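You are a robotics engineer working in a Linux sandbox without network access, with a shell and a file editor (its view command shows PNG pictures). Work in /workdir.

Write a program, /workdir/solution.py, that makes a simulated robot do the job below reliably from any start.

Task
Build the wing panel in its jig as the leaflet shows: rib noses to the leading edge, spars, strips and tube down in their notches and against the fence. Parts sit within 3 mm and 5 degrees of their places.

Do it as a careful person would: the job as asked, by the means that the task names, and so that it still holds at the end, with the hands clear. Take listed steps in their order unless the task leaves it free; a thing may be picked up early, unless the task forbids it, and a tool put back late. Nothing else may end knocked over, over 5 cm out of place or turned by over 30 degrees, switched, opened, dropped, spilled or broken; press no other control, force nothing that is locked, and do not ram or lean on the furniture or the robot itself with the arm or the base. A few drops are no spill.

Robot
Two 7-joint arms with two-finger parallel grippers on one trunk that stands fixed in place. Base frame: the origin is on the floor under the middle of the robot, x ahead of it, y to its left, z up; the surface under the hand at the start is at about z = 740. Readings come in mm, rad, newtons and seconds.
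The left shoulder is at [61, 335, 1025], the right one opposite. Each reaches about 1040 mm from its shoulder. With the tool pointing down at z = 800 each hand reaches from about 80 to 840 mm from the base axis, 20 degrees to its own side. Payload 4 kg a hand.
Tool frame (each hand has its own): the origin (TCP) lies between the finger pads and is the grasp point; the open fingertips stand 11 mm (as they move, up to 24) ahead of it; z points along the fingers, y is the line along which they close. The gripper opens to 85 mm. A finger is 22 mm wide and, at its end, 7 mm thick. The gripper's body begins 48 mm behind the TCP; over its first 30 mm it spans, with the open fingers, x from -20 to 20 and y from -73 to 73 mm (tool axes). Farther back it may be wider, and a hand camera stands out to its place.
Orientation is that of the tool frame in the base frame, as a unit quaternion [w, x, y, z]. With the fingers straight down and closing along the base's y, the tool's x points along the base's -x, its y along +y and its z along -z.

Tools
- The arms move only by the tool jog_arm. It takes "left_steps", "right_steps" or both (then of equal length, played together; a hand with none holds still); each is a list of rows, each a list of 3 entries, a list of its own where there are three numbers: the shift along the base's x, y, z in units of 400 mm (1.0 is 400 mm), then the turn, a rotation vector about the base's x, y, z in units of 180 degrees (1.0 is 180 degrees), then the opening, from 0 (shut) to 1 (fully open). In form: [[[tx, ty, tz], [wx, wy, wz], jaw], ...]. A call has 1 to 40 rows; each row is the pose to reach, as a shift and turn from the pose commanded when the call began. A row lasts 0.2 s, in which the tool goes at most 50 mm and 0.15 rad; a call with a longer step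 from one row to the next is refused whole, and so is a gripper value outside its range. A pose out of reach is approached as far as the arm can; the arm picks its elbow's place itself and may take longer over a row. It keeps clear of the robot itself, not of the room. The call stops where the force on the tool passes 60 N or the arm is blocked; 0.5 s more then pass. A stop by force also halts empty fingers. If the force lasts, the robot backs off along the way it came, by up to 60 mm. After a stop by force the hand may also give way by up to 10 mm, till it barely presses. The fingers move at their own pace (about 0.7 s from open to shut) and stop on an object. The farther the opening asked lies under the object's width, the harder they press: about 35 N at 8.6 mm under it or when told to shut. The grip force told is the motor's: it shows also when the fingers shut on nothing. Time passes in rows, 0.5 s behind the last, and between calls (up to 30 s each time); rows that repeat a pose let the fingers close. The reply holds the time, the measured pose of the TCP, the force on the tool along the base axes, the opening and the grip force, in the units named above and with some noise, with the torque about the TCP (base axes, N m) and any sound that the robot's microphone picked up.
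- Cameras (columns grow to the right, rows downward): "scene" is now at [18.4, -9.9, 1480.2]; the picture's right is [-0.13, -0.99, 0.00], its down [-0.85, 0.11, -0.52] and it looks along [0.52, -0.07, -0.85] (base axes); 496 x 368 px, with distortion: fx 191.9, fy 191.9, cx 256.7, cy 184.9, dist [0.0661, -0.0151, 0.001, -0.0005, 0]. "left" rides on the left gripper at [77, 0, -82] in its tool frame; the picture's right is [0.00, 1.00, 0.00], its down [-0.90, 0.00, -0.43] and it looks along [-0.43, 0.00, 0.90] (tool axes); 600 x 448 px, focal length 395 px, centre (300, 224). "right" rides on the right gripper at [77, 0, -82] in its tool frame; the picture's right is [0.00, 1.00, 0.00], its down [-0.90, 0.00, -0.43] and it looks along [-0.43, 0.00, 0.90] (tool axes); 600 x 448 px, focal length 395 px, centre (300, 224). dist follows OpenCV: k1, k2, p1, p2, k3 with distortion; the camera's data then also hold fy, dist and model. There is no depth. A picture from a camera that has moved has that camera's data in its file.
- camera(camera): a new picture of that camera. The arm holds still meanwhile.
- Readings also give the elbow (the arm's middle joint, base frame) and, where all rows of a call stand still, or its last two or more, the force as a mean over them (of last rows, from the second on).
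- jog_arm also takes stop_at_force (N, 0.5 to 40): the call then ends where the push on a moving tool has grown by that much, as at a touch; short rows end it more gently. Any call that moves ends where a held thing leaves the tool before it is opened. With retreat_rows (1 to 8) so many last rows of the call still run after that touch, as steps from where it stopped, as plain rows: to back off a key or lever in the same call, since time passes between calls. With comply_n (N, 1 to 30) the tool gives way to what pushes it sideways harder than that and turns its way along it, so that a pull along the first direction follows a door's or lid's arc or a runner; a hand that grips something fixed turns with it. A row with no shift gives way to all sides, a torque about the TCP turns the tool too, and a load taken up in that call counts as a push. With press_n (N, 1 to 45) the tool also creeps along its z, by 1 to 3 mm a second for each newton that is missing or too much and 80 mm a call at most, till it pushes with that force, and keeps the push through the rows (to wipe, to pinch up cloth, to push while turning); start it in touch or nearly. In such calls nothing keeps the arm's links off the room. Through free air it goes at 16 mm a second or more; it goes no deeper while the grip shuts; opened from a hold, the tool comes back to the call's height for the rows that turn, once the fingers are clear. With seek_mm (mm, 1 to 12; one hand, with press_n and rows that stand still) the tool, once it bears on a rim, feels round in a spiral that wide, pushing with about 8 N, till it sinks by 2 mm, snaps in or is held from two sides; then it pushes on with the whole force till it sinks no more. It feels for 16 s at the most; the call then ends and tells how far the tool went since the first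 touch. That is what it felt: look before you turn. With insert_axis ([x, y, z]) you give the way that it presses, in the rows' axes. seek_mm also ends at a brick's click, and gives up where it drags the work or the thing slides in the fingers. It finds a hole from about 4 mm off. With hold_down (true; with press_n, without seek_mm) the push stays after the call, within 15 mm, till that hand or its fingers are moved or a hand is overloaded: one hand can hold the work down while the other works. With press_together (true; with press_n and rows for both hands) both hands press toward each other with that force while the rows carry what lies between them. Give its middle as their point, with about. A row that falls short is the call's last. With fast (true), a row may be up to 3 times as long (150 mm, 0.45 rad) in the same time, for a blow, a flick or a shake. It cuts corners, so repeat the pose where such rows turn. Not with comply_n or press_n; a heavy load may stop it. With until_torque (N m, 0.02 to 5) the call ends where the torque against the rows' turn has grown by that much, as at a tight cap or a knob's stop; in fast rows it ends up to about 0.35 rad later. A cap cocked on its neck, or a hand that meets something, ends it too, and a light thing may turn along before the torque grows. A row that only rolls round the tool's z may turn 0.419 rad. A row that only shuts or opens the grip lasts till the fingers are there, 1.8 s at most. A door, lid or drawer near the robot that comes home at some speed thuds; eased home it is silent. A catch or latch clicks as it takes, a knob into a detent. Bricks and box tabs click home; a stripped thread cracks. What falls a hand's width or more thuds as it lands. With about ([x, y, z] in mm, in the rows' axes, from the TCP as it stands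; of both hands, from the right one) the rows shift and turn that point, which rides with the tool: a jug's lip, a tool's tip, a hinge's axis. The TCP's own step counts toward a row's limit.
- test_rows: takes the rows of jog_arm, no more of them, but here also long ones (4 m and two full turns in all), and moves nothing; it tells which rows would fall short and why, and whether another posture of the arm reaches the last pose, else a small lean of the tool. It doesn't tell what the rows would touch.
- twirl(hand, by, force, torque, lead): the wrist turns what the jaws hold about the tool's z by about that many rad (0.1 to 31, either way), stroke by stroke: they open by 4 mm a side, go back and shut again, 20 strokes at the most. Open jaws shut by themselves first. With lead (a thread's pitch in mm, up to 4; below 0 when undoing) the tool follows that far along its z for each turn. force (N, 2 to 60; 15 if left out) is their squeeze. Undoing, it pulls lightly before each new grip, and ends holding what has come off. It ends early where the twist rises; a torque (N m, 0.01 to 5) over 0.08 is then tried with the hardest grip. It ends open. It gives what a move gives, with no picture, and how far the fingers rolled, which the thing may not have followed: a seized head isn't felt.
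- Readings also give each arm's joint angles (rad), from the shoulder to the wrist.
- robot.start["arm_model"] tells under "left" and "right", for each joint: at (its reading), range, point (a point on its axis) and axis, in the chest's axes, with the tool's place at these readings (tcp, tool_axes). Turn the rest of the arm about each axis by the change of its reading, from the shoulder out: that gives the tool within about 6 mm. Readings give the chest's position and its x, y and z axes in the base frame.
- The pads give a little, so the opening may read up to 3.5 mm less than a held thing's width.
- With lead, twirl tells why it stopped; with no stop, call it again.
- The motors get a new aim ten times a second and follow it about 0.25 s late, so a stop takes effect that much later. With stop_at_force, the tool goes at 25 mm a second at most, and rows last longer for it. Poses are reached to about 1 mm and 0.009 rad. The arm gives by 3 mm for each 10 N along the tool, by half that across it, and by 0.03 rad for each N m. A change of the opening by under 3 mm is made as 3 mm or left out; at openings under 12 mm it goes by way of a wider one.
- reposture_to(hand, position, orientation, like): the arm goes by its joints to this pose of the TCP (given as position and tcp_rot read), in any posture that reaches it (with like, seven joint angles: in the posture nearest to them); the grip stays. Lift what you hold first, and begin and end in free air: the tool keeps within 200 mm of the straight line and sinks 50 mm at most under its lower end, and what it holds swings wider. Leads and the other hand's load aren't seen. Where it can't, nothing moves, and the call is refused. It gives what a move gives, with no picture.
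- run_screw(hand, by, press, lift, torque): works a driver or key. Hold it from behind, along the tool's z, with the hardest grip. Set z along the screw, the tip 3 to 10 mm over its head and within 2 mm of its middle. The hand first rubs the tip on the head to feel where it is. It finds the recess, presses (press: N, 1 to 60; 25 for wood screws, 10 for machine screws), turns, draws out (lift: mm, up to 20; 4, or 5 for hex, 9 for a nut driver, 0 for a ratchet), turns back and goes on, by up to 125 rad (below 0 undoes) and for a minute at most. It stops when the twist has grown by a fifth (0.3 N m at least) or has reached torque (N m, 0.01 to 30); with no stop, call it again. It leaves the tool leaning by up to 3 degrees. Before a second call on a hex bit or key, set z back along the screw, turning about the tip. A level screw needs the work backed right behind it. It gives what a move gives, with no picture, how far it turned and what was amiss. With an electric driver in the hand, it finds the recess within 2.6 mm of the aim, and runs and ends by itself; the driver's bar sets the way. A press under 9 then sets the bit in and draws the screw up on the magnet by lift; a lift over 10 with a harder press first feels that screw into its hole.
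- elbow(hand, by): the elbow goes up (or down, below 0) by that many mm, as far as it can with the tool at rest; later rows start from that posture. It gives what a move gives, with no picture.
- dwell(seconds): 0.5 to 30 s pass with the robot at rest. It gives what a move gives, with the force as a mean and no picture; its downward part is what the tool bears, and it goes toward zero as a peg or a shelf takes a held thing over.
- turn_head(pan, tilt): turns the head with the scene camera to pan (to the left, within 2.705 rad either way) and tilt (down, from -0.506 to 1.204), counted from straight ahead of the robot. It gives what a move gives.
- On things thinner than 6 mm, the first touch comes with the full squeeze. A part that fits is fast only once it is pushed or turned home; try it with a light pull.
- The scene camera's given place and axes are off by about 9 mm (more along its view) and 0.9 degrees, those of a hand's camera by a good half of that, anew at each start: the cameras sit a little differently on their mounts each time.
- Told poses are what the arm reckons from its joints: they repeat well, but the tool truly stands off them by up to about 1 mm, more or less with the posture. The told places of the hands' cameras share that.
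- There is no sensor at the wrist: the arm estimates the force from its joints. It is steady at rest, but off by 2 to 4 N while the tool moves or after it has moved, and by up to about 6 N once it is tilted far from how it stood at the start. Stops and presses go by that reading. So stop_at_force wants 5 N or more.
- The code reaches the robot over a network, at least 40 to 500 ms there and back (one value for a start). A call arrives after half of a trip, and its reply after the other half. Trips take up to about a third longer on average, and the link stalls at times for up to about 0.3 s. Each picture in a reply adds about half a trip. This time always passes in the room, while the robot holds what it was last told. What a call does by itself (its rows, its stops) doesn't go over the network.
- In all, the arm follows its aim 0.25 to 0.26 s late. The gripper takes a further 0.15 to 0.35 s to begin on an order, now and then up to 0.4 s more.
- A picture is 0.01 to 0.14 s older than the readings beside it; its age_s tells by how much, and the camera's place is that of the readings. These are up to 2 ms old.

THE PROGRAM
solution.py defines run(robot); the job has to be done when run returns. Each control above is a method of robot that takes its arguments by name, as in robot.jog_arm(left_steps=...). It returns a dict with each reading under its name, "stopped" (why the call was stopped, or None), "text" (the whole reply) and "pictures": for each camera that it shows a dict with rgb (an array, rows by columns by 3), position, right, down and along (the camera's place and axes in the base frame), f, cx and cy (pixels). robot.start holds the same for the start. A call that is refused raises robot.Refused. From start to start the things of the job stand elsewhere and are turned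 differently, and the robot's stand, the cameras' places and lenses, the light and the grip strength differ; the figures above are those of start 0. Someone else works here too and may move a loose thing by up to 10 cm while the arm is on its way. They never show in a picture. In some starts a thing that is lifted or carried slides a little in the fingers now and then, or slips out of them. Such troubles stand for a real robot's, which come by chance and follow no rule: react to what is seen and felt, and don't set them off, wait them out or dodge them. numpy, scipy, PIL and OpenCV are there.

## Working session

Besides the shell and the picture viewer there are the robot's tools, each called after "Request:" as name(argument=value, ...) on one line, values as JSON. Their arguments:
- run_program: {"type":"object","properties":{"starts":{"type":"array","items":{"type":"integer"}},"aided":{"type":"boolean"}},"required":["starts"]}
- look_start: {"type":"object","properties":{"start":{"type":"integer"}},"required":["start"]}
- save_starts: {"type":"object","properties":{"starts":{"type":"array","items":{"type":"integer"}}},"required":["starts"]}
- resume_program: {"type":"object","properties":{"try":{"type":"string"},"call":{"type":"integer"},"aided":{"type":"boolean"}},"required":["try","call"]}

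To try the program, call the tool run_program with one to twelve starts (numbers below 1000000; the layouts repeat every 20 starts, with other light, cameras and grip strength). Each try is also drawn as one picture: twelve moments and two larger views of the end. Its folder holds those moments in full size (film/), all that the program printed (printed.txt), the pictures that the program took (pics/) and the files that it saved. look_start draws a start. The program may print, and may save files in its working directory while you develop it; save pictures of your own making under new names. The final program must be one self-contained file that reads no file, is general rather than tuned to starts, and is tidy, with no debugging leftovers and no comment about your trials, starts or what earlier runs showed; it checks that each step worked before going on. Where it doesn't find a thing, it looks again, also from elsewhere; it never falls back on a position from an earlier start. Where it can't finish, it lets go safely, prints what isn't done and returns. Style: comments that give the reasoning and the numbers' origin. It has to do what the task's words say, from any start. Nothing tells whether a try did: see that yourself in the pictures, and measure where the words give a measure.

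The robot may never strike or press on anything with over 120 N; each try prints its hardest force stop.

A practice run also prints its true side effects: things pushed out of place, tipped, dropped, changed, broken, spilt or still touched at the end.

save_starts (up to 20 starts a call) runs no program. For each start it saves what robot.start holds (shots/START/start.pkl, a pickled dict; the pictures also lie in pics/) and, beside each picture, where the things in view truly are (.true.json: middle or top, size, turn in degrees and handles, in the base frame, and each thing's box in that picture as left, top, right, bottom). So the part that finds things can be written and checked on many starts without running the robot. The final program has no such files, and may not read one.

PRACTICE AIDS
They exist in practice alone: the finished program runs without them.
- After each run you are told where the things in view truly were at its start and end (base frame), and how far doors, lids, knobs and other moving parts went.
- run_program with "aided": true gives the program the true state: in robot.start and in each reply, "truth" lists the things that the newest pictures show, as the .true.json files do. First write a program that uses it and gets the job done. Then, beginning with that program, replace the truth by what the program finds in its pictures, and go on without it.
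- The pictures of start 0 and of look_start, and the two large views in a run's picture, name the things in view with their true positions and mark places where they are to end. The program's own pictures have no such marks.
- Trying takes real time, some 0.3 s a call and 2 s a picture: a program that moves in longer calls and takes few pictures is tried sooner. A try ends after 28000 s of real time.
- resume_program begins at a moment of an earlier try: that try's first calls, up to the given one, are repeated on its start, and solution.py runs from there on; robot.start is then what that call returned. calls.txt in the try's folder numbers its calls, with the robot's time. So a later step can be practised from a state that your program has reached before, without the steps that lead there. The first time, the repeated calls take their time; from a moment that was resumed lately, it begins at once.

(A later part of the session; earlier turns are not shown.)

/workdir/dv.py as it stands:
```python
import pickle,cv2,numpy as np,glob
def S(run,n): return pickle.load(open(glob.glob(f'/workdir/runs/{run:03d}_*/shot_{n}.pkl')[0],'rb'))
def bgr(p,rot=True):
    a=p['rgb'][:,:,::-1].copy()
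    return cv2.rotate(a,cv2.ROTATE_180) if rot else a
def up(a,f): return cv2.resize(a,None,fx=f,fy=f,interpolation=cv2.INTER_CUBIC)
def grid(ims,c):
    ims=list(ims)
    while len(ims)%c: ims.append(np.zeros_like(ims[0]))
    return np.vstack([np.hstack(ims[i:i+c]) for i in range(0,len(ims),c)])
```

View /workdir/v/a.png

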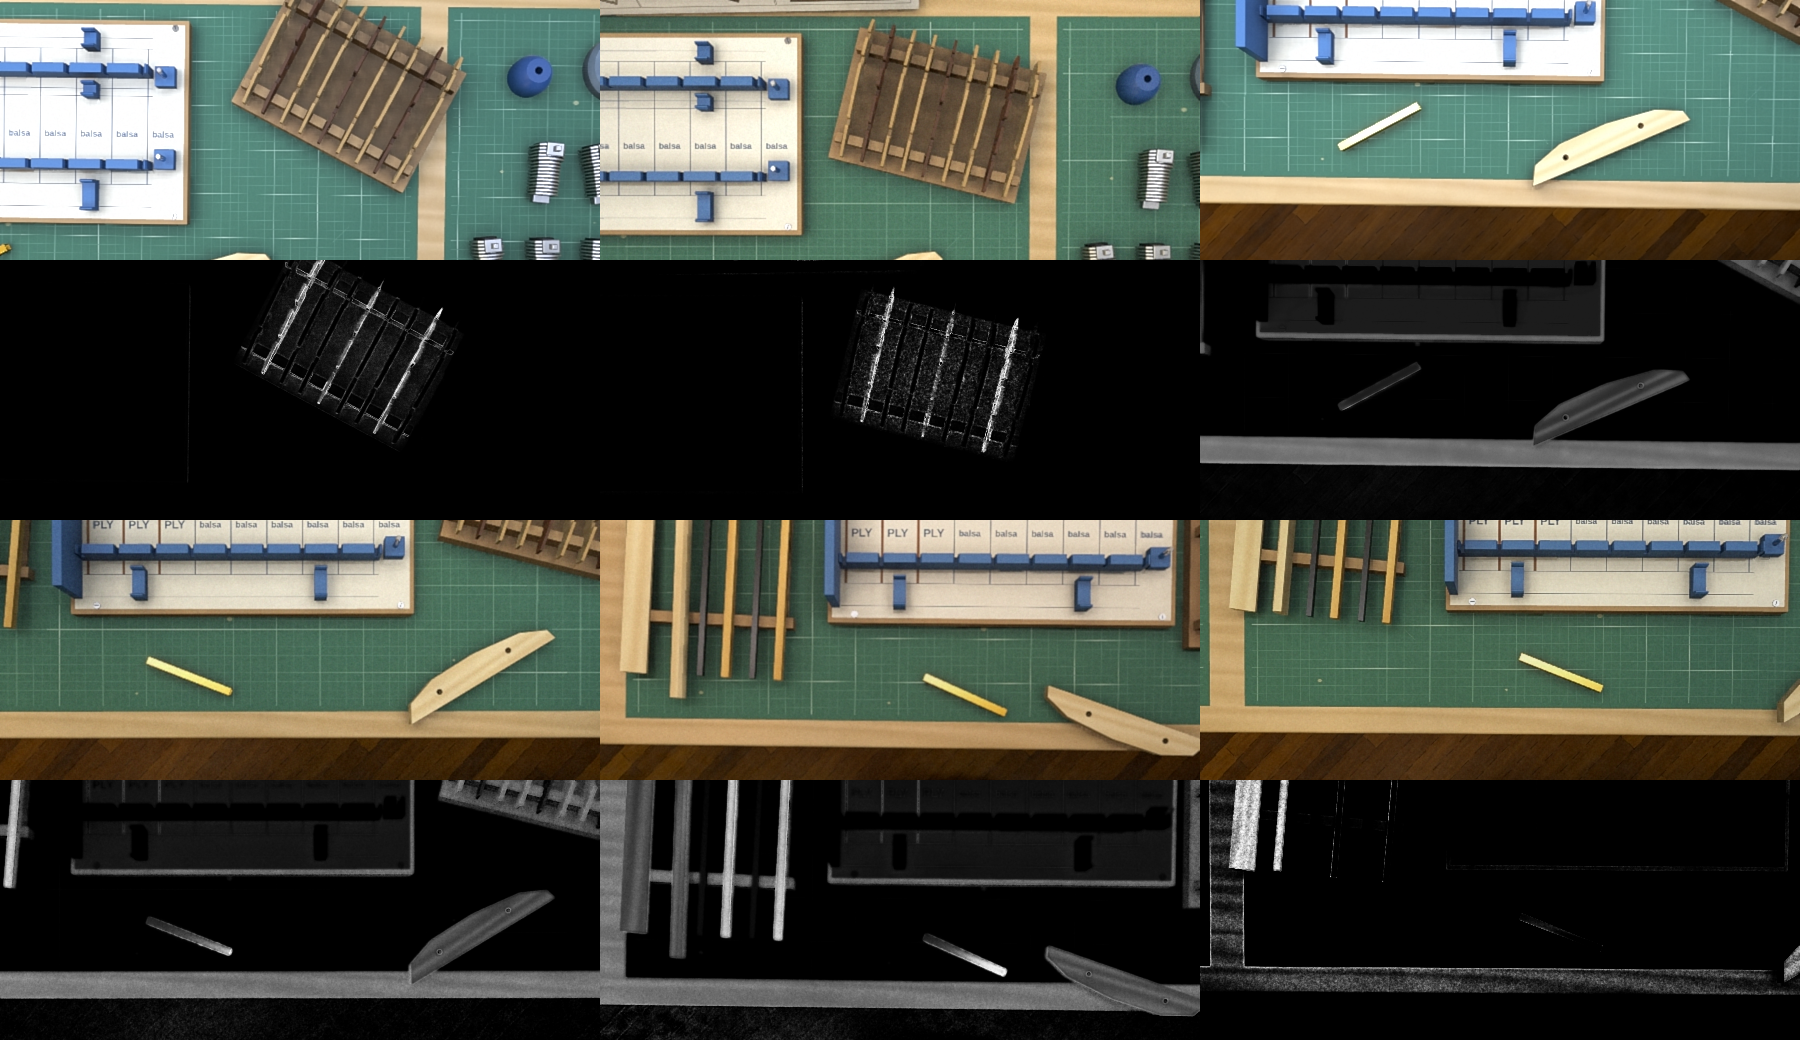

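```bash
cd /workdir && ls && wc -l src/* main_aid.py tl.py && cat mk.sh
```

```text
V.pkl
V2.pkl
ba0.py
d4.npy
d4b.npy
dv.py
lib0.py
m1.py
m2.py
m3.py
m4.py
m5.py
main_aid.py
main_collect.py
main_t.py
mk.sh
o1.py
pics
runs
shots
solution.py
src
start0
t1.py
t10.py
t2.py
t3.py
t4.py
t5.py
t6.py
t7.py
t8.py
t9.py
tl.py
v
   98 src/a_head.py
  255 src/b_view.py
  180 src/c_solid.py
   79 src/d_find.py
  132 src/e_arm.py
  142 main_aid.py
   32 tl.py
  918 total
#!/bin/bash
# usage: mk.sh main.py
cat src/[a-y]_*.py "$1" > solution.py
```

```bash
cd /workdir && cat src/a_head.py src/b_view.py
```

```text
"""Builds the wing panel in its jig, in the order of the leaflet."""
import cv2
import numpy as np
from scipy.ndimage import gaussian_filter1d, map_coordinates
from scipy.optimize import least_squares
from scipy.spatial.transform import Rotation

# ---------------------------------------------------------------------------------------------
# The kit (mm). All sizes were measured from close pictures of the jig and the parts.
# Jig frame: origin on the printed plan under the middle of the fifth rib, X toward the leading
# edge, Y toward the fence, Z up.
# ---------------------------------------------------------------------------------------------
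BOARD = 12.3                    # plan above the table
BED = 9.7                       # floor of the comb slots, the saddles and the tip's pads
FENCE_Y, FENCE_TOP = 166.5, 39.7
STATIONS = 160.0 - 40.0 * np.arange(9)
COMBS = (-55.0, 47.0)
# The printed lines: one under each rib, and six along the span.
PLAN_RIBS = STATIONS + [0.07, 0.13, 0.10, 0.12, 0.10, -0.14, -0.20, -0.26, 0.07]
PLAN_SPANS = (86.8, 75.05, 31.05, 22.8, -75.3, -100.3)
# Boxes (low corner, high corner) round all that stands on the plan.
JIG_BOXES = ([((x - 5, -166, -1), (x + 5, 167, 18.7)) for x in COMBS]
             + [((-102, FENCE_Y, -1), (92, 176.5, FENCE_TOP))]
             + [((a, y - 7, -1), (b, y + 7, 15.8))
                for y in (-100, 100) for a, b in ((18.5, 35.5), (71, 92), (-105, -71))]
             + [((x - 11, -192.5, -1), (x + 11, -170.5, BED)) for x in (-48, 42)])

# ---------------------------------------------------------------------------------------------
# The robot.
# ---------------------------------------------------------------------------------------------
TABLE_GUESS = 740.0             # from the task; the true height comes from the jig
CAMERA_AT = np.array([77.0, 0.0, -82.0])
FINGERTIP = 24.0                # ahead of the TCP with the fingers nearly shut
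WRIST = 309.5                   # wrist centre behind the TCP, from the arm model
REACH = 712.0                   # the wrist reaches 735 from the shoulder; keep the elbow bent


class Trouble(Exception):
    """A step that did not work out."""


def turn(axis, degrees):
    return Rotation.from_euler(axis, degrees, degrees=True).as_matrix()


def wrap(degrees):
    return (degrees + 180.0) % 360.0 - 180.0


class Pose:
    """A frame: origin p and axes R (as columns). a @ b chains frames; a(points) maps points."""

    def __init__(self, p=(0, 0, 0), R=None):
        self.p = np.array(p, float)
        self.R = np.eye(3) if R is None else R

    def __matmul__(self, other):
        return Pose(self(other.p), self.R @ other.R)

    def __call__(self, points):
        return np.asarray(points, float) @ self.R.T + self.p

    @property
    def inv(self):
        return Pose(-self.p @ self.R, self.R.T)

    @property
    def yaw(self):
        return float(np.degrees(np.arctan2(self.R[1, 0], self.R[0, 0])))

    def shifted(self, by):
        return Pose(self.p + by, self.R)

    def nudged(self, d):
        """Moved by d[:3] mm and turned by the rotation vector d[3:] (degrees), in its own axes."""
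        return self @ Pose(d[:3], Rotation.from_rotvec(d[3:6], degrees=True).as_matrix())

    def gap(self, other):
        """The nudge that leads from this frame to the other."""
        rel = self.inv @ other
        return np.r_[rel.p, Rotation.from_matrix(rel.R).as_rotvec(degrees=True)]


def level(x, y, z, yaw=0.0):
    return Pose((x, y, z), turn("z", yaw))


def hand_axes(yaw, lean=0.0, roll=0.0):
    """Tool axes with the fingers down. The camera looks along the heading yaw; a positive lean
    swings the fingertips that way, and roll tilts the line along which they close."""
    return turn("z", yaw) @ turn("y", -lean) @ turn("x", roll) @ np.diag([-1.0, 1.0, -1.0])


def hand_angles(R):
    yaw, pitch, roll = Rotation.from_matrix(R @ np.diag([-1.0, 1.0, -1.0])).as_euler(
        "ZYX", degrees=True)
    return np.array([yaw, -pitch, roll])


# ---------------------------------------------------------------------------------------------
# Pictures.
# ---------------------------------------------------------------------------------------------
def hidden(eye, points, boxes, margin=0.0):
    """Which points are covered by one of the boxes, seen from the eye."""
    ray = eye - points
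    ray = np.where(np.abs(ray) < 1e-9, 1e-9, ray)
    covered = np.zeros(len(points), bool)
    for low, high in boxes:
        a = (np.subtract(low, margin) - points) / ray
        b = (np.add(high, margin) - points) / ray
        enter, leave = np.minimum(a, b).max(1), np.maximum(a, b).min(1)
        covered |= (leave > np.maximum(enter, 0)) & (enter < 1)
    return covered


def fingertip(opening):
    """How far the fingertips stand ahead of the TCP: the linkage swings them forward as they
    shut."""
    return float(np.interp(opening, (0, 17, 30, 51, 70, 85), (21.0, 21.0, 20.3, 17.4, 12.8, 7.8)))


def finger_boxes(opening):
    """Pads, the links behind them and the knuckles, in the tool frame."""
    tip, inner = fingertip(opening), opening / 2
    boxes = []
    for half, thick, back in ((11, 6.5, 0), (9, 13, 8), (19, 45, 37)):
        boxes.append(((-half, inner, -70), (half, inner + thick, tip - back)))
        boxes.append(((-half, -inner - thick, -70), (half, -inner, tip - back)))
    return boxes


class View:
    """A picture with the place of its camera; for a hand camera also the tool's pose."""

    def __init__(self, picture, tool=None, opening=85.0, mount=np.zeros(6), gains=None):
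        self.rgb = np.asarray(picture["rgb"], np.float32)
        # Square roots even out the grain between dark and bright places.
        self.tone = np.sqrt(self.rgb / self.rgb.mean((0, 1)) + 0.05)
        u, _, v = np.linalg.svd(np.array([picture[k] for k in ("right", "down", "along")]).T)
        self.told = Pose(picture["position"], u @ v)
        self.camera = self.told.nudged(mount)
        self.f = picture["f"]
        # Pixel centres lie half a pixel in from the picture's corner.
        self.centre = np.array([picture["cx"], picture["cy"]]) - 0.5
        self.dist = picture.get("dist")
        self.tool, self.opening, self.gains = tool, opening, gains

    def pixels(self, points, camera=None):
        camera = camera or self.camera
        q = (points - camera.p) @ camera.R
        xy = q[..., :2] / np.maximum(q[..., 2:], 1.0)
        if self.dist is not None:
            r2 = np.minimum((xy ** 2).sum(-1, keepdims=True), 3.0)
            xy = xy * (1 + self.dist[0] * r2 + self.dist[1] * r2 ** 2)
        return self.f * xy + self.centre

    def sees(self, points, margin=1.0, border=4):
        """Which points lie in the picture and not behind the fingers."""
        uv = self.pixels(points)
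        size = np.array(self.rgb.shape[1::-1])
        seen = ((uv > border) & (uv < size - 1 - border)).all(-1)
        if self.tool is not None:
            to_tool = self.tool.inv
            seen &= ~hidden(to_tool(self.camera.p), to_tool(points), finger_boxes(self.opening),
                            margin)
        return seen

    def sample(self, uv, image=None):
        image = self.rgb if image is None else image
        at = [uv[..., 1], uv[..., 0]]
        if image.ndim == 2:
            return map_coordinates(image, at, order=1, mode="nearest")
        return np.stack([map_coordinates(image[..., k], at, order=1, mode="nearest")
                         for k in range(image.shape[2])], -1)

    def plan(self, frame, half, cell):
        """The picture laid onto the frame's xy plane (rows along y, columns along x), and a mask
        of what it covers."""
        xs, ys = (np.arange(-int(h / cell), int(h / cell) + 1) * cell for h in half)
        points = frame(np.stack([*np.meshgrid(xs, ys), np.zeros((len(ys), len(xs)))], -1))
        uv = self.pixels(points).astype(np.float32)
        blur = 0.4 * cell * self.f / np.linalg.norm(frame.p - self.camera.p)
        source = cv2.GaussianBlur(self.rgb, (0, 0), blur) if blur > 0.6 else self.rgb
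        image = cv2.remap(source, uv[..., 0], uv[..., 1], cv2.INTER_LINEAR,
                          borderMode=cv2.BORDER_REPLICATE)
        return image, cv2.remap(self.clear(), uv[..., 0], uv[..., 1], cv2.INTER_NEAREST) > 0

    def clear(self):
        """Mask of the pixels that the fingers leave free."""
        mask = np.ones(self.rgb.shape[:2], np.uint8)
        for low, high in finger_boxes(self.opening) if self.tool is not None else ():
            ends = np.array([np.subtract(low, 3), np.add(high, 3)])
            corners = np.array([(x, y, z) for x in ends[:, 0] for y in ends[:, 1]
                                for z in ends[:, 2]])
            outline = cv2.convexHull(self.pixels(self.tool(corners)).astype(np.int32))
            cv2.fillConvexPoly(mask, outline, 0)
        return mask

    def profiles(self, points, tangents, reach, image=None, breadth=2):
        """Brightness across lines, in quarter pixels out to reach, averaged along each line."""
        uv = self.pixels(points)
        along = self.pixels(points + 0.1 * tangents) - uv
        along /= np.linalg.norm(along, axis=1, keepdims=True) + 1e-12
        across = np.c_[-along[:, 1], along[:, 0]]
        steps = np.arange(-round(4 * reach), round(4 * reach) + 1) / 4
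        line = uv[:, None] + across[:, None] * steps[None, :, None]
        values = np.mean([self.sample(line + k * along[:, None], image)
                          for k in range(-breadth, breadth + 1)], 0)
        return uv, across, values


def peaks(response):
    """Place (pixels from the middle) and height of each row's peak; none at the row's ends."""
    rows, last = np.arange(len(response)), response.shape[1] - 1
    top = response.argmax(1)
    i = np.clip(top, 1, last - 1)
    before, at, after = (response[rows, i + k] for k in (-1, 0, 1))
    shift = np.clip(0.5 * (before - after) / np.minimum(before - 2 * at + after, -1e-9), -1, 1)
    return (i + shift - last / 2) / 4, at * (top == i)


def match(layers, mask, templates, angles, cell):
    """Slides turned templates (zero-sum weights per layer) over the layers of a plan picture.
    Returns the best score at each cell and the angle that gives it."""
    best = np.full(mask.shape, -np.inf, np.float32)
    best_angle = np.zeros(mask.shape, np.float32)
    size = np.array(templates[0].shape[::-1])
    for angle in angles:
        warp = cv2.getRotationMatrix2D(((size - 1) / 2).tolist(), -float(angle), 1)
        turned = (np.abs(warp[:, :2]) @ size).astype(int) | 1
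        warp[:, 2] += (turned - size) / 2
        score = sum(cv2.filter2D(layer * mask, -1, cv2.warpAffine(template, warp, turned.tolist()),
                                 borderType=cv2.BORDER_CONSTANT)
                    for layer, template in zip(layers, templates))
        best_angle[score > best] = angle
        best = np.maximum(best, score)
    return best, best_angle


# ---------------------------------------------------------------------------------------------
# The jig.
# ---------------------------------------------------------------------------------------------
def spot_jig(view, near, half, table):
    """Rough pose of the jig, as blue combs and a blue fence on white paper, and its score."""
    cell = 4.0
    frame = level(near[0], near[1], table + BOARD + 10)
    image, mask = view.plan(frame, half, cell)
    blueness = (image[..., 2] - image[..., 0]) / (image[..., 2] + image[..., 0] + 10)
    blue = np.clip(blueness / 0.15, 0, 1)
    grey = image.min(2)
    white = np.clip(2.5 * grey / np.percentile(grey[mask], 98) - 1.2, 0, 1)
    x, y = np.meshgrid(np.arange(-35, 36) * cell, np.arange(-55, 56) * cell)
    paper = (np.abs(x + 6) < 108) & (np.abs(y + 12) < 188)
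    bars = np.zeros(x.shape, bool)
    for low, high in JIG_BOXES:
        bars |= (x > low[0] - 1) & (x < high[0] + 1) & (y > low[1] - 1) & (y < high[1] + 1)

    def contrast(inside, outside):
        return (inside / inside.sum() - outside / outside.sum()).astype(np.float32)

    templates = [contrast(bars, ~bars), 0.5 * contrast(paper & ~bars, ~paper)]
    score, angle = match([blue, white], mask, templates, np.arange(-45, 46, 1.5), cell)
    row, col = np.unravel_index(score.argmax(), score.shape)
    p = frame(((col - mask.shape[1] // 2) * cell, (row - mask.shape[0] // 2) * cell, -10))
    return level(*p, angle[row, col]), float(score.max())


def plan_lines():
    """Points on the printed lines, their directions, and the lines' widths."""
    rows = [(x, y, 0, 1, 0, 0, 3.0 if k < 3 else 1.0)
            for k, y in enumerate(PLAN_RIBS) for x in np.arange(-72.0, 73, 3)
            if min(abs(x - 23), abs(x - 31)) > 2]
    rows += [(x, y, 0, 0, 1, 0, 0.6) for x in PLAN_SPANS for y in np.arange(-156.0, 157, 4)
             if abs((y + 20) % 40 - 20) > 3]
    rows = np.array(rows)
    return rows[:, :3], rows[:, 3:6], rows[:, 6]


def fit_jig(view, jig, covers=(), reaches=(4, 2), doubt=(2.0, 0.3)):
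    """Fits the printed lines, starting from the pose jig. covers are (pose, box) of things that
    hide some of them; doubt is how far the start may be off (mm, degrees), counted at the camera.
    Returns the pose and the share of the lines in view that were found."""
    points, tangents, widths = plan_lines()
    seen = view.sees(jig(points), 2.5) & ~hidden(jig.inv(view.camera.p), points, JIG_BOXES, 1.5)
    for pose, box in covers:
        seen &= ~hidden(pose.inv(view.camera.p), pose.inv(jig(points)), [box], 1.2)
    points, tangents, widths = points[seen], tangents[seen], widths[seen]
    if len(points) < 20:
        return jig, 0.0
    # A line is a dark ridge; its filter is as wide as the line looks.
    sigmas = np.maximum(1.2, np.round(widths * view.f / np.linalg.norm(
        jig(points) - view.camera.p, axis=1)) / 2)
    start = camera = jig.inv @ view.camera
    weights = 0.25 / np.repeat(doubt, 3)
    pad = 14
    for reach in reaches:
        jig = view.camera @ camera.inv
        uv, across, values = view.profiles(jig(points), tangents @ jig.R.T, reach + pad,
                                           np.log(view.rgb[..., 1] + 10))
        ridge = np.zeros_like(values)
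        for sigma in np.unique(sigmas):
            rows = sigmas == sigma
            ridge[rows] = gaussian_filter1d(values[rows], 4 * sigma, axis=1, order=2,
                                            truncate=6) * (4 * sigma) ** 2
        offset, strength = peaks(ridge[:, 4 * pad:-4 * pad])
        good = strength > 0.02
        if good.sum() < 15:
            return jig, 0.0
        found = uv + across * offset[:, None]

        def misfit(d, camera=camera, good=good, found=found, across=across):
            moved = camera.nudged(d)
            lines = ((view.pixels(points[good], moved) - found[good]) * across[good]).sum(1)
            return np.r_[lines, weights * start.gap(moved)]

        fit = least_squares(misfit, np.zeros(6), loss="cauchy", f_scale=max(0.25, reach / 8))
        camera = camera.nudged(fit.x)
    agree = np.zeros(len(points), bool)
    agree[good] = np.abs(fit.fun[:-6]) < 0.5
    # Lines of one direction alone would leave the jig free to slide along them.
    ribs = tangents[:, 0] > 0
    if min(agree[ribs].sum(), agree[~ribs].sum()) < 5:
        return view.camera @ camera.inv, 0.0
    return view.camera @ camera.inv, float(agree.mean())


def calibrate(views, table):
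    """Finds how the camera really sits on its mount from pictures of the jig taken with the hand
    turned and leant different ways: the right mount makes them all agree on one level jig.
    views are (picture, rough jig pose). Returns the mount's nudge, the jig and the misfit."""
    mount, jig = np.zeros(6), None
    for reaches, doubt in (((12, 8, 4, 2), (8, 1)), ((6, 3, 2), (3, 0.5))):
        seen = []
        for view, rough in views:
            view.camera = view.told.nudged(mount)
            start = jig or spot_jig(view, rough.p, (200, 280), table)[0]
            found, share = fit_jig(view, start, reaches=reaches, doubt=doubt)
            if share > 0.6:
                seen.append((view.told, found.inv @ view.camera, found))
        if len(seen) < 3:
            raise Trouble("the jig's lines were not found in enough pictures")

        def misfit(x, seen=seen):
            gaps = [(level(*x[6:]) @ on_jig).gap(told.nudged(x[:6])) for told, on_jig, _ in seen]
            # The arm repeats to about 0.3 mm and 0.05 degrees between postures.
            return np.r_[(np.array(gaps) / np.repeat((0.3, 0.05), 3)).ravel(),
                         x[:6] / np.repeat((6.0, 0.7), 3)]

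        fit = least_squares(misfit, np.r_[mount, seen[0][2].p, seen[0][2].yaw], loss="soft_l1",
                            f_scale=2.0)
        mount, jig = fit.x[:6], level(*fit.x[6:])
    return mount, jig, float(np.sqrt(np.mean(fit.fun ** 2)))
```

```bash
cd /workdir && cat src/c_solid.py src/d_find.py src/e_arm.py
```

```text
# ---------------------------------------------------------------------------------------------
# The parts' shapes, and how to fit them to a picture.
# ---------------------------------------------------------------------------------------------
class Solid:
    """An outline (x, z) drawn out along y to either side; frame sets it into the part's axes."""

    def __init__(self, outline, half, frame=Pose(), step=2.0):
        a = np.array(outline, float)
        if (a[:, 0] * np.roll(a[:, 1], -1) - a[:, 1] * np.roll(a[:, 0], -1)).sum() < 0:
            a = a[::-1]
        self.outline, self.half, self.frame = a, half, frame
        corner = np.insert(a, 1, 0.0, axis=1)
        run = np.roll(corner, -1, 0) - corner
        length = np.linalg.norm(run, axis=1)
        run /= length[:, None]
        normal = np.c_[run[:, 2], run[:, 1], -run[:, 0]]
        y = np.array([0.0, 1.0, 0.0])

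        def spread(span):
            count = max(1, int(span / step))
            return (np.arange(count) + 0.5) / count * span

        # Each row: a point on an edge, the edge's direction and the two faces that meet there.
        rows = []
        for i in range(len(a)):
            if length[i] > 2.5:
                rows += [(corner[i] + t * run[i] + side * half * y, run[i], normal[i], side * y)
                         for side in (-1, 1) for t in spread(length[i])]
            if normal[i] @ normal[i - 1] < 0.9:
                rows += [(corner[i] + (t - half) * y, y, normal[i], normal[i - 1])
                         for t in spread(2 * half)]
        rows = np.array(rows)
        self.points = frame(rows[:, 0])
        self.tangents, self.faces = rows[:, 1] @ frame.R.T, rows[:, 2:] @ frame.R.T
        corners = frame(np.r_[corner - half * y, corner + half * y])
        self.box = corners.min(0), corners.max(0)

    def hides(self, eye, points):
        """Which points (in the part's axes) lie behind this solid, seen from the eye."""
        eye, points = self.frame.inv(eye), self.frame.inv(points)
        ray = eye - points
        ray[np.abs(ray) < 1e-9] = 1e-9
        # Cut each ray to the slab between the end faces, then meet it with the outline.
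        ends = (np.array([-self.half, self.half]) - points[:, 1:2]) / ray[:, 1:2]
        enter, leave = np.maximum(ends.min(1), 0)[:, None], ends.max(1)[:, None]
        start, ray = points[:, None, ::2], ray[:, None, ::2]
        side = np.roll(self.outline, -1, 0) - self.outline

        def cross(a, b):
            return a[..., 0] * b[..., 1] - a[..., 1] * b[..., 0]

        slant = cross(ray, side)
        slant[np.abs(slant) < 1e-12] = 1e-12
        t, s = cross(self.outline - start, side) / slant, cross(self.outline - start, ray) / slant
        meets = (s >= 0) & (s < 1) & (t > enter)
        return (enter < leave)[:, 0] & ((meets & (t < leave)).any(1) | (meets.sum(1) % 2 == 1))

    def edges(self, view, pose, others=()):
        """Points on the edges that the view shows, with their directions, in the part's axes."""
        eye = pose.inv(view.camera.p)
        sight = eye - self.points
        sight /= np.linalg.norm(sight, axis=1, keepdims=True)
        seen = (self.faces @ sight[..., None] > 0).any((1, 2))
        seen &= ~self.hides(eye, self.points + 0.05 * self.faces.sum(1))
        seen &= view.sees(pose(self.points), 1.5)
        for at, solid in others:
            seen[seen] = ~solid.hides(at.inv(view.camera.p), at.inv(pose(self.points[seen])))
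        return self.points[seen], self.tangents[seen]


def rib_outline(notches):
    """The airfoil, with chamfered notches (middle, width, floor) in its top and one for the
    lower spar in its flat bottom."""
    xs = np.array([-75, -55, -33, -20, -7, 5, 12, 22, 33, 42, 50, 60, 68, 75.0])
    zs = np.array([9.5, 14.8, 20.3, 23.5, 25.5, 27, 27.5, 27.5, 27, 26, 24.7, 22, 18.5, 14.5])
    top = [(x, z) for x, z in zip(xs, zs) if all(abs(x - m) > w / 2 + 1.5 for m, w, _ in notches)]
    for middle, width, floor in notches:
        for side in (-1, 1):
            x = middle + side * width / 2
            top += [(x + side, np.interp(x + side, xs, zs)),
                    (x + side * 1e-3, np.interp(x, xs, zs) - 1), (x, floor)]
    bottom = [(75, 0), (32.3, 0), (31.3, 1), (31.3, 8.2), (22.7, 8.2), (22.7, 1), (21.7, 0), (-75, 0)]
    return sorted(top) + bottom


def stick(outline, length=330.0):
    return Solid(outline, length / 2, step=3.0)


def square(side):
    return [(-side / 2, 0), (side / 2, 0), (side / 2, side), (-side / 2, side)]


NOTCHES = [(27.0, 8.6, 19.7), (55.0, 6.6, 17.3), (-38.0, 6.6, 13.3)]
SOLIDS = {
    "balsa": Solid(rib_outline(NOTCHES), 1.5),
    "ply": Solid(rib_outline(NOTCHES + [(-1.0, 8.7, 13.0)]), 1.5),
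    "spar": stick(square(8)),
    "strip": stick(square(6)),
    "tube": stick(square(8), 100.0),
    "leading": stick([(-6, 0), (2, 0), (6, 4), (6, 10), (2, 14), (-6, 14)]),
    "trailing": stick([(-12.5, 0), (12.5, 0), (12.5, 9), (-12.5, 3)]),
    "tip": Solid([(88, 0), (76.5, 21), (42, 32), (-15.5, 32), (-71, 26), (-99.5, 12), (-101, 0)],
                 6.0, Pose((0, 15, 6), turn("x", 90))),
}


def contrast_profiles(view, points, tangents, reach):
    """How fast the colour changes across edges, in quarter pixels out to reach."""
    uv, across, values = view.profiles(points, tangents, reach + 3, view.tone)
    slope = gaussian_filter1d(values, 3.0, axis=1, order=1) * 4
    return uv, across, np.linalg.norm(slope, axis=2)[:, 12:-12]


def fit_solid(views, solid, pose, doubt, pivot=(0, 0, 0), others=()):
    """Fits a solid's edges to the views, starting from pose. doubt is how far that may be off:
    along the part's axes (mm) and about them at the pivot (degrees); 0 holds that freedom.
    Returns the pose and, for the edges along and across the part, the shares that were found."""
    doubt, pivot = np.array(doubt, float), Pose(pivot)
    free = np.flatnonzero(doubt)
    start = pose

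    def moved(pose, d):
        full = np.zeros(6)
        full[free] = d
        return (pose @ pivot).nudged(full) @ pivot.inv

    def observe(pose, reach):
        """Contrast across each edge, and how many pixels each freedom moves that edge."""
        out = []
        for view in views:
            points, tangents = solid.edges(view, pose, others)
            uv, across, contrast = contrast_profiles(view, pose(points), tangents @ pose.R.T, reach)
            rates = [((view.pixels(moved(pose, 0.01 * d)(points)) - uv) * across).sum(1) * 100
                     for d in np.eye(len(free))]
            out.append((contrast, np.array(rates).T, tangents))
        return [np.concatenate(column) for column in zip(*out)]

    long_axis = int(np.argmax(solid.box[1] - solid.box[0]))
    # First search the whole doubt for the most contrast: sideways and turning, then lengthwise,
    # then in height and pitch.
    for group in 2 * [(1 - long_axis, 5), (long_axis,), (2, 4 - long_axis)]:
        which = np.flatnonzero(np.isin(free, group))
        if not len(which):
            continue
        span = doubt[free[which]]
        sway = np.abs(observe(pose, 1)[1][:, which]) * span
        if len(sway) < 12:
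            return pose, np.zeros(2)
        rows = np.flatnonzero(sway.sum(1) > 0.3 * sway.sum(1).max())
        rows = rows[::max(1, len(rows) // 120)]
        reach = int(min(sway.sum(1).max(), 80)) + 3
        contrast, rates, _ = observe(pose, reach)
        gain = gaussian_filter1d(np.minimum(contrast[rows], 0.12), 2.0, axis=1)
        gain = np.pad(gain - gain.mean(1, keepdims=True), ((0, 0), (1, 1)))
        trials = np.stack(np.meshgrid(*[np.linspace(-1, 1, 2 * int(np.clip(n, 2, 60)) + 1)
                                        for n in sway.max(0)]), -1).reshape(-1, len(which))
        at = np.rint(4 * ((trials * span) @ rates[rows][:, which].T + reach)).astype(int) + 1
        score = gain[np.arange(len(rows)), np.clip(at, 0, gain.shape[1] - 1)].mean(1)
        # Among equals the nearer one wins.
        d = np.zeros(len(free))
        d[which] = span * trials[np.argmax(score * (1 - 0.1 * (trials ** 2).mean(1)))]
        pose = moved(pose, d)
    # Then to a fraction of a pixel.
    for reach in (2.5, 1.5):
        contrast, rates, tangents = observe(pose, reach)
        if len(rates) < 12:
            return pose, np.zeros(2)
        offset, strength = peaks(contrast)
        weight = np.clip(strength / 0.05, 0, 1) * (strength > 0.015)
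        drift = (start @ pivot).gap(pose @ pivot)[free]
        fit = least_squares(lambda d: np.r_[weight * (rates @ d - offset),
                                            0.4 * (drift + d) / doubt[free]],
                            np.zeros(len(free)), loss="cauchy", f_scale=0.4)
        pose = moved(pose, fit.x)
    found = (weight > 0) & (np.abs(rates @ fit.x - offset) < 0.8)
    along = np.abs(tangents[:, long_axis]) > 0.7
    return pose, np.array([found[rows].mean() if rows.any() else 0.0 for rows in (along, ~along)])


# ---------------------------------------------------------------------------------------------
# Finding parts by colour and shape.
# ---------------------------------------------------------------------------------------------
# Colours as log(red/green), log(blue/green) and log(green), each with its spread, in a light in
# which the cutting mat looks like MAT. Brass mirrors the lamps, hence its wide spread.
MAT = np.array([0.325, 0.5, 0.447])
PALE = (0.08, -0.21, 0.0), (0.05, 0.06, 0.22)
COLOURS = {
    "balsa": ((0.165, -0.31, -0.5), (0.05, 0.06, 0.35)),
    "ply": ((0.31, -0.2, -1.27), (0.07, 0.15, 0.35)),
    "spar": ((0.19, -0.47, -0.17), (0.06, 0.08, 0.28)),
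    "strip": ((0.0, 0.04, -0.97), (0.07, 0.09, 0.47)),
    "tube": ((0.16, -0.72, -0.25), (0.15, 0.38, 0.65)),
    "leading": PALE, "trailing": PALE, "tip": PALE,
}


def white_balance(rgb, earlier):
    """The gains that make the mat, the only green thing about, look like MAT; the earlier ones
    if the picture shows too little of it."""
    rgb = rgb[::4, ::4].reshape(-1, 3)
    green = (rgb[:, 1] > 1.25 * rgb[:, 0]) & (rgb[:, 1] > 0.95 * rgb[:, 2]) & (rgb[:, 1] > 40)
    return MAT / np.percentile(rgb[green], 60, axis=0) if green.mean() > 0.05 else earlier


def likeness(view, rgb, kind):
    """How well colours from a view suit a kind of part, from 0 to 1."""
    red, green, blue = np.moveaxis(np.log(rgb * view.gains + 0.03), -1, 0)
    middle, spread = COLOURS[kind]
    off = (np.stack([red - green, blue - green, green], -1) - middle) / spread
    return np.exp(-0.5 * (off ** 2).sum(-1)).astype(np.float32)


def footprint(solid, cell):
    """The solid seen from above: its face, a band along its sides and a cap beyond its ends."""
    low, high = solid.box
    half = (np.maximum(-low, high)[:2] + 16) / cell
    xs, ys = (np.arange(-int(h), int(h) + 1) * cell for h in half)
    corners = solid.frame(np.insert(np.tile(solid.outline, (2, 1)), 1, np.repeat(
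        (-solid.half, solid.half), len(solid.outline)), axis=1))
    hull = cv2.convexHull(corners[:, :2].astype(np.float32))
    depth = np.array([[cv2.pointPolygonTest(hull, (x, y), True) for x in xs] for y in ys])
    long_axis = int(np.argmax(high - low))
    along = np.meshgrid(xs, ys)[long_axis]
    beyond = (along < low[long_axis]) | (along > high[long_axis])
    face = np.clip(depth / cell + 0.5, 0, 1)
    # Seen aslant, a tall part's side face widens it, so the band starts farther out.
    gap = 2 + 0.2 * high[2]
    sides = ~beyond & (depth < -gap) & (depth > -gap - 5)
    across = np.abs(np.meshgrid(xs, ys)[1 - long_axis] - (low + high)[1 - long_axis] / 2)
    ends = beyond & (depth < -2.5) & (depth > -12) & (across < max(cell, min(high - low) / 2))
    return [(m / m.sum()).astype(np.float32) for m in (face, sides, ends)]


def spot(view, kind, frame, half, angles, cell=2.0, count=1, solid=None):
    """Rough poses of parts of a kind that stand on the frame's xy plane, as (score, pose), best
    first. half bounds where their middle may be; angles are the turns to try."""
    solid = solid or SOLIDS[kind]
    face, sides, ends = footprint(solid, cell)
    turns = np.radians(angles)
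    size = np.array(face.shape[::-1]) * cell / 2
    margin = np.max(np.abs(np.outer(np.cos(turns), size)) + np.abs(np.outer(np.sin(turns), size[::-1])), 0)
    height = solid.box[1][2] * (0.6 if solid.box[1][2] > 20 else 0.9)
    image, mask = view.plan(frame @ Pose((0, 0, height)), half + margin, cell)
    like = likeness(view, image, kind)
    # Bare mat under the face counts against it; places out of view count for nothing.
    score, angle = match([like - 0.25, like], mask, [face, -0.6 * sides - 0.3 * ends], angles, cell)
    xs, ys = np.meshgrid(*[(np.arange(n) - n // 2) * cell for n in mask.shape[::-1]])
    score[(np.abs(xs) > half[0]) | (np.abs(ys) > half[1])] = -1
    found = []
    for _ in range(count):
        best = np.unravel_index(score.argmax(), score.shape)
        local = level(xs[best], ys[best], 0, angle[best])
        found.append((float(score[best]), frame @ local))
        inside = local.inv(np.stack([xs, ys, 0 * xs], -1))[..., :2]
        score[(np.abs(inside) < np.maximum(size - 10, 8)).all(-1)] = -1
    return found

# ---------------------------------------------------------------------------------------------
# The arms.
# ---------------------------------------------------------------------------------------------
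class Arm:
    """One arm with its gripper and camera."""

    def __init__(self, robot, side):
        self.robot, self.side = robot, side
        self.reply = robot.start
        self.aim = self.pose            # rows count from the commanded pose, so keep track of it
        self.jaw = 85.0
        self.mount = np.zeros(6)
        self.sign = 1 if side == "left" else -1
        self.home = Pose((430, 400 * self.sign, 1010), hand_axes(180))
        chest = np.array(robot.start["chest position"])
        self.shoulder = chest + robot.start["arm_model"][side]["point"][1]

    @property
    def pose(self):
        w, x, y, z = self.reply[self.side + "_tcp_rot"]
        return Pose(self.reply[self.side + "_position"],
                    Rotation.from_quat((x, y, z, w)).as_matrix())

    @property
    def width(self):
        return self.reply[self.side + "_width"]

    @property
    def force(self):
        return np.array(self.reply[self.side + "_contact_force"])

    def twist(self, pose):
        """About where the last joint stands (degrees). It is at zero when the camera looks back
        at the shoulder, but for some 35 degrees that the elbow stands out to the side."""
        wrist = pose((0, 0, -WRIST)) - self.shoulder
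        middle = np.degrees(np.arctan2(wrist[1], wrist[0])) + 180 - 35 * self.sign
        return wrap(hand_angles(pose.R)[0] - middle), middle

    def angles(self, pose):
        """Yaw, lean and roll, the yaw unwound so that no turn passes the last joint's stop."""
        return np.r_[sum(self.twist(pose)), hand_angles(pose.R)[1:]]

    def reaches(self, pose, reach=REACH):
        """The wrist is neither too far nor folded up, and the last joint is off its stops."""
        stretch = np.linalg.norm(pose((0, 0, -WRIST)) - self.shoulder)
        return 290 < stretch < reach and abs(self.twist(pose)[0]) < 155

    def go(self, *waypoints, jaw=None, pace=45.0, rest=0, stop=None):
        """Straight lines through the waypoints at pace mm a row, then rest rows standing still.
        With stop (N) it halts at a touch. Returns why the robot stopped early, or None."""
        self.jaw = self.jaw if jaw is None else jaw
        path, last = [], self.aim
        for goal in waypoints:
            a, b = self.angles(last), self.angles(goal)
            # A row may turn 0.15 rad (8.6 degrees) at the most.
            count = int(max(1, np.ceil(np.linalg.norm(goal.p - last.p) / pace),
                            np.ceil(np.abs(b - a).sum() / 8.0)))
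            path += [Pose(last.p + (goal.p - last.p) * t, hand_axes(*(a + (b - a) * t)))
                     for t in np.arange(1, count + 1) / count]
            last = goal
        path += [last] * rest
        extra = {} if stop is None else {"stop_at_force": stop}
        for first in range(0, len(path), 40):
            start, chunk = self.aim, path[first:first + 40]
            rows = [[((pose.p - start.p) / 400).tolist(),
                     (Rotation.from_matrix(pose.R @ start.R.T).as_rotvec() / np.pi).tolist(),
                     self.jaw / 85.0] for pose in chunk]
            self.reply = self.robot.jog_arm(**{self.side + "_steps": rows}, **extra)
            self.aim = chunk[-1]
            miss = self.pose.gap(self.aim)
            if self.reply["stopped"] and stop is not None and len(waypoints) == 1:
                # After a touch the commanded pose stays on the line, as far as the tool got.
                way = (last.p - start.p) / max(np.linalg.norm(last.p - start.p), 1e-6)
                self.aim = Pose(start.p + way * ((self.pose.p - start.p) @ way), start.R)
            elif self.reply["stopped"] or max(np.linalg.norm(miss[:3]) / 8,
                                              np.linalg.norm(miss[3:]) / 2) > 1:
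                self.aim = self.pose
            else:
                continue
            return self.reply["stopped"] or "fell short"
        return None

    def move(self, *waypoints, **how):
        """As go, through free air, where nothing should stop the arm."""
        stopped = self.go(*waypoints, **how)
        if stopped:
            raise Trouble(f"the {self.side} arm did not get there: {stopped}")

    def grip(self, opening):
        """Sets the fingers; a row that does nothing else lasts till they are there."""
        self.go(self.aim, jaw=opening, rest=2)

    def settle(self, goal, yaw_within=0.3, tries=6):
        """The arm leaves out steps under about 1 mm and 0.5 degrees, so it lands a little off, and
        differently each time that it comes from farther away. Come again till it is close."""
        self.move(goal, rest=1)
        for _ in range(tries):
            off = self.pose.p - goal.p
            spin = Rotation.from_matrix(self.pose.R @ goal.R.T).as_rotvec(degrees=True)
            if np.abs(off).max() < 0.65 and abs(spin[2]) < yaw_within and np.abs(spin).max() < 0.45:
                break
            # Half of the miss is taken for a lasting offset of the commanded pose.
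            self.aim = Pose(self.aim.p + off / 2,
                            Rotation.from_rotvec(spin / 2, degrees=True).as_matrix() @ self.aim.R)
            self.move(Pose(goal.p + (0, 0, 4), turn("z", 1.3) @ goal.R), goal)

    def unwind(self):
        """To the waiting place, elbow out and last joint in mid-range, whatever the posture was."""
        pose = self.home
        x, y, z, w = Rotation.from_matrix(pose.R).as_quat()
        like = {"left": [-0.6, 0.4, -0.9, 1.7, 0.3, 1.3, 0.0],
                "right": [-0.7, 0.55, -1.2, 1.6, 0.55, 1.45, -0.3]}[self.side]
        self.reply = self.robot.reposture_to(hand=self.side, position=pose.p.tolist(),
                                             orientation=[w, x, y, z], like=like)
        self.aim = self.pose

    def look(self):
        picture = self.robot.camera(camera=self.side)["pictures"][self.side]
        return View(picture, self.pose, self.width, self.mount)

    def viewpoint(self, target, distance, yaw, lean=-14.0):
        """A tool pose from which the camera has the target in the middle of the part of its
        picture that the fingers leave free; it leans otherwise where the arm needs that."""
        sight = np.array([-0.245, 0.0, 0.97])
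        for change in sorted(range(-70, 71, 5), key=abs):
            axes = hand_axes(yaw, lean + change)
            pose = Pose(target - axes @ (distance * sight + CAMERA_AT), axes)
            if -50 <= lean + change <= 35 and self.reaches(pose):
                return pose
        return None
```

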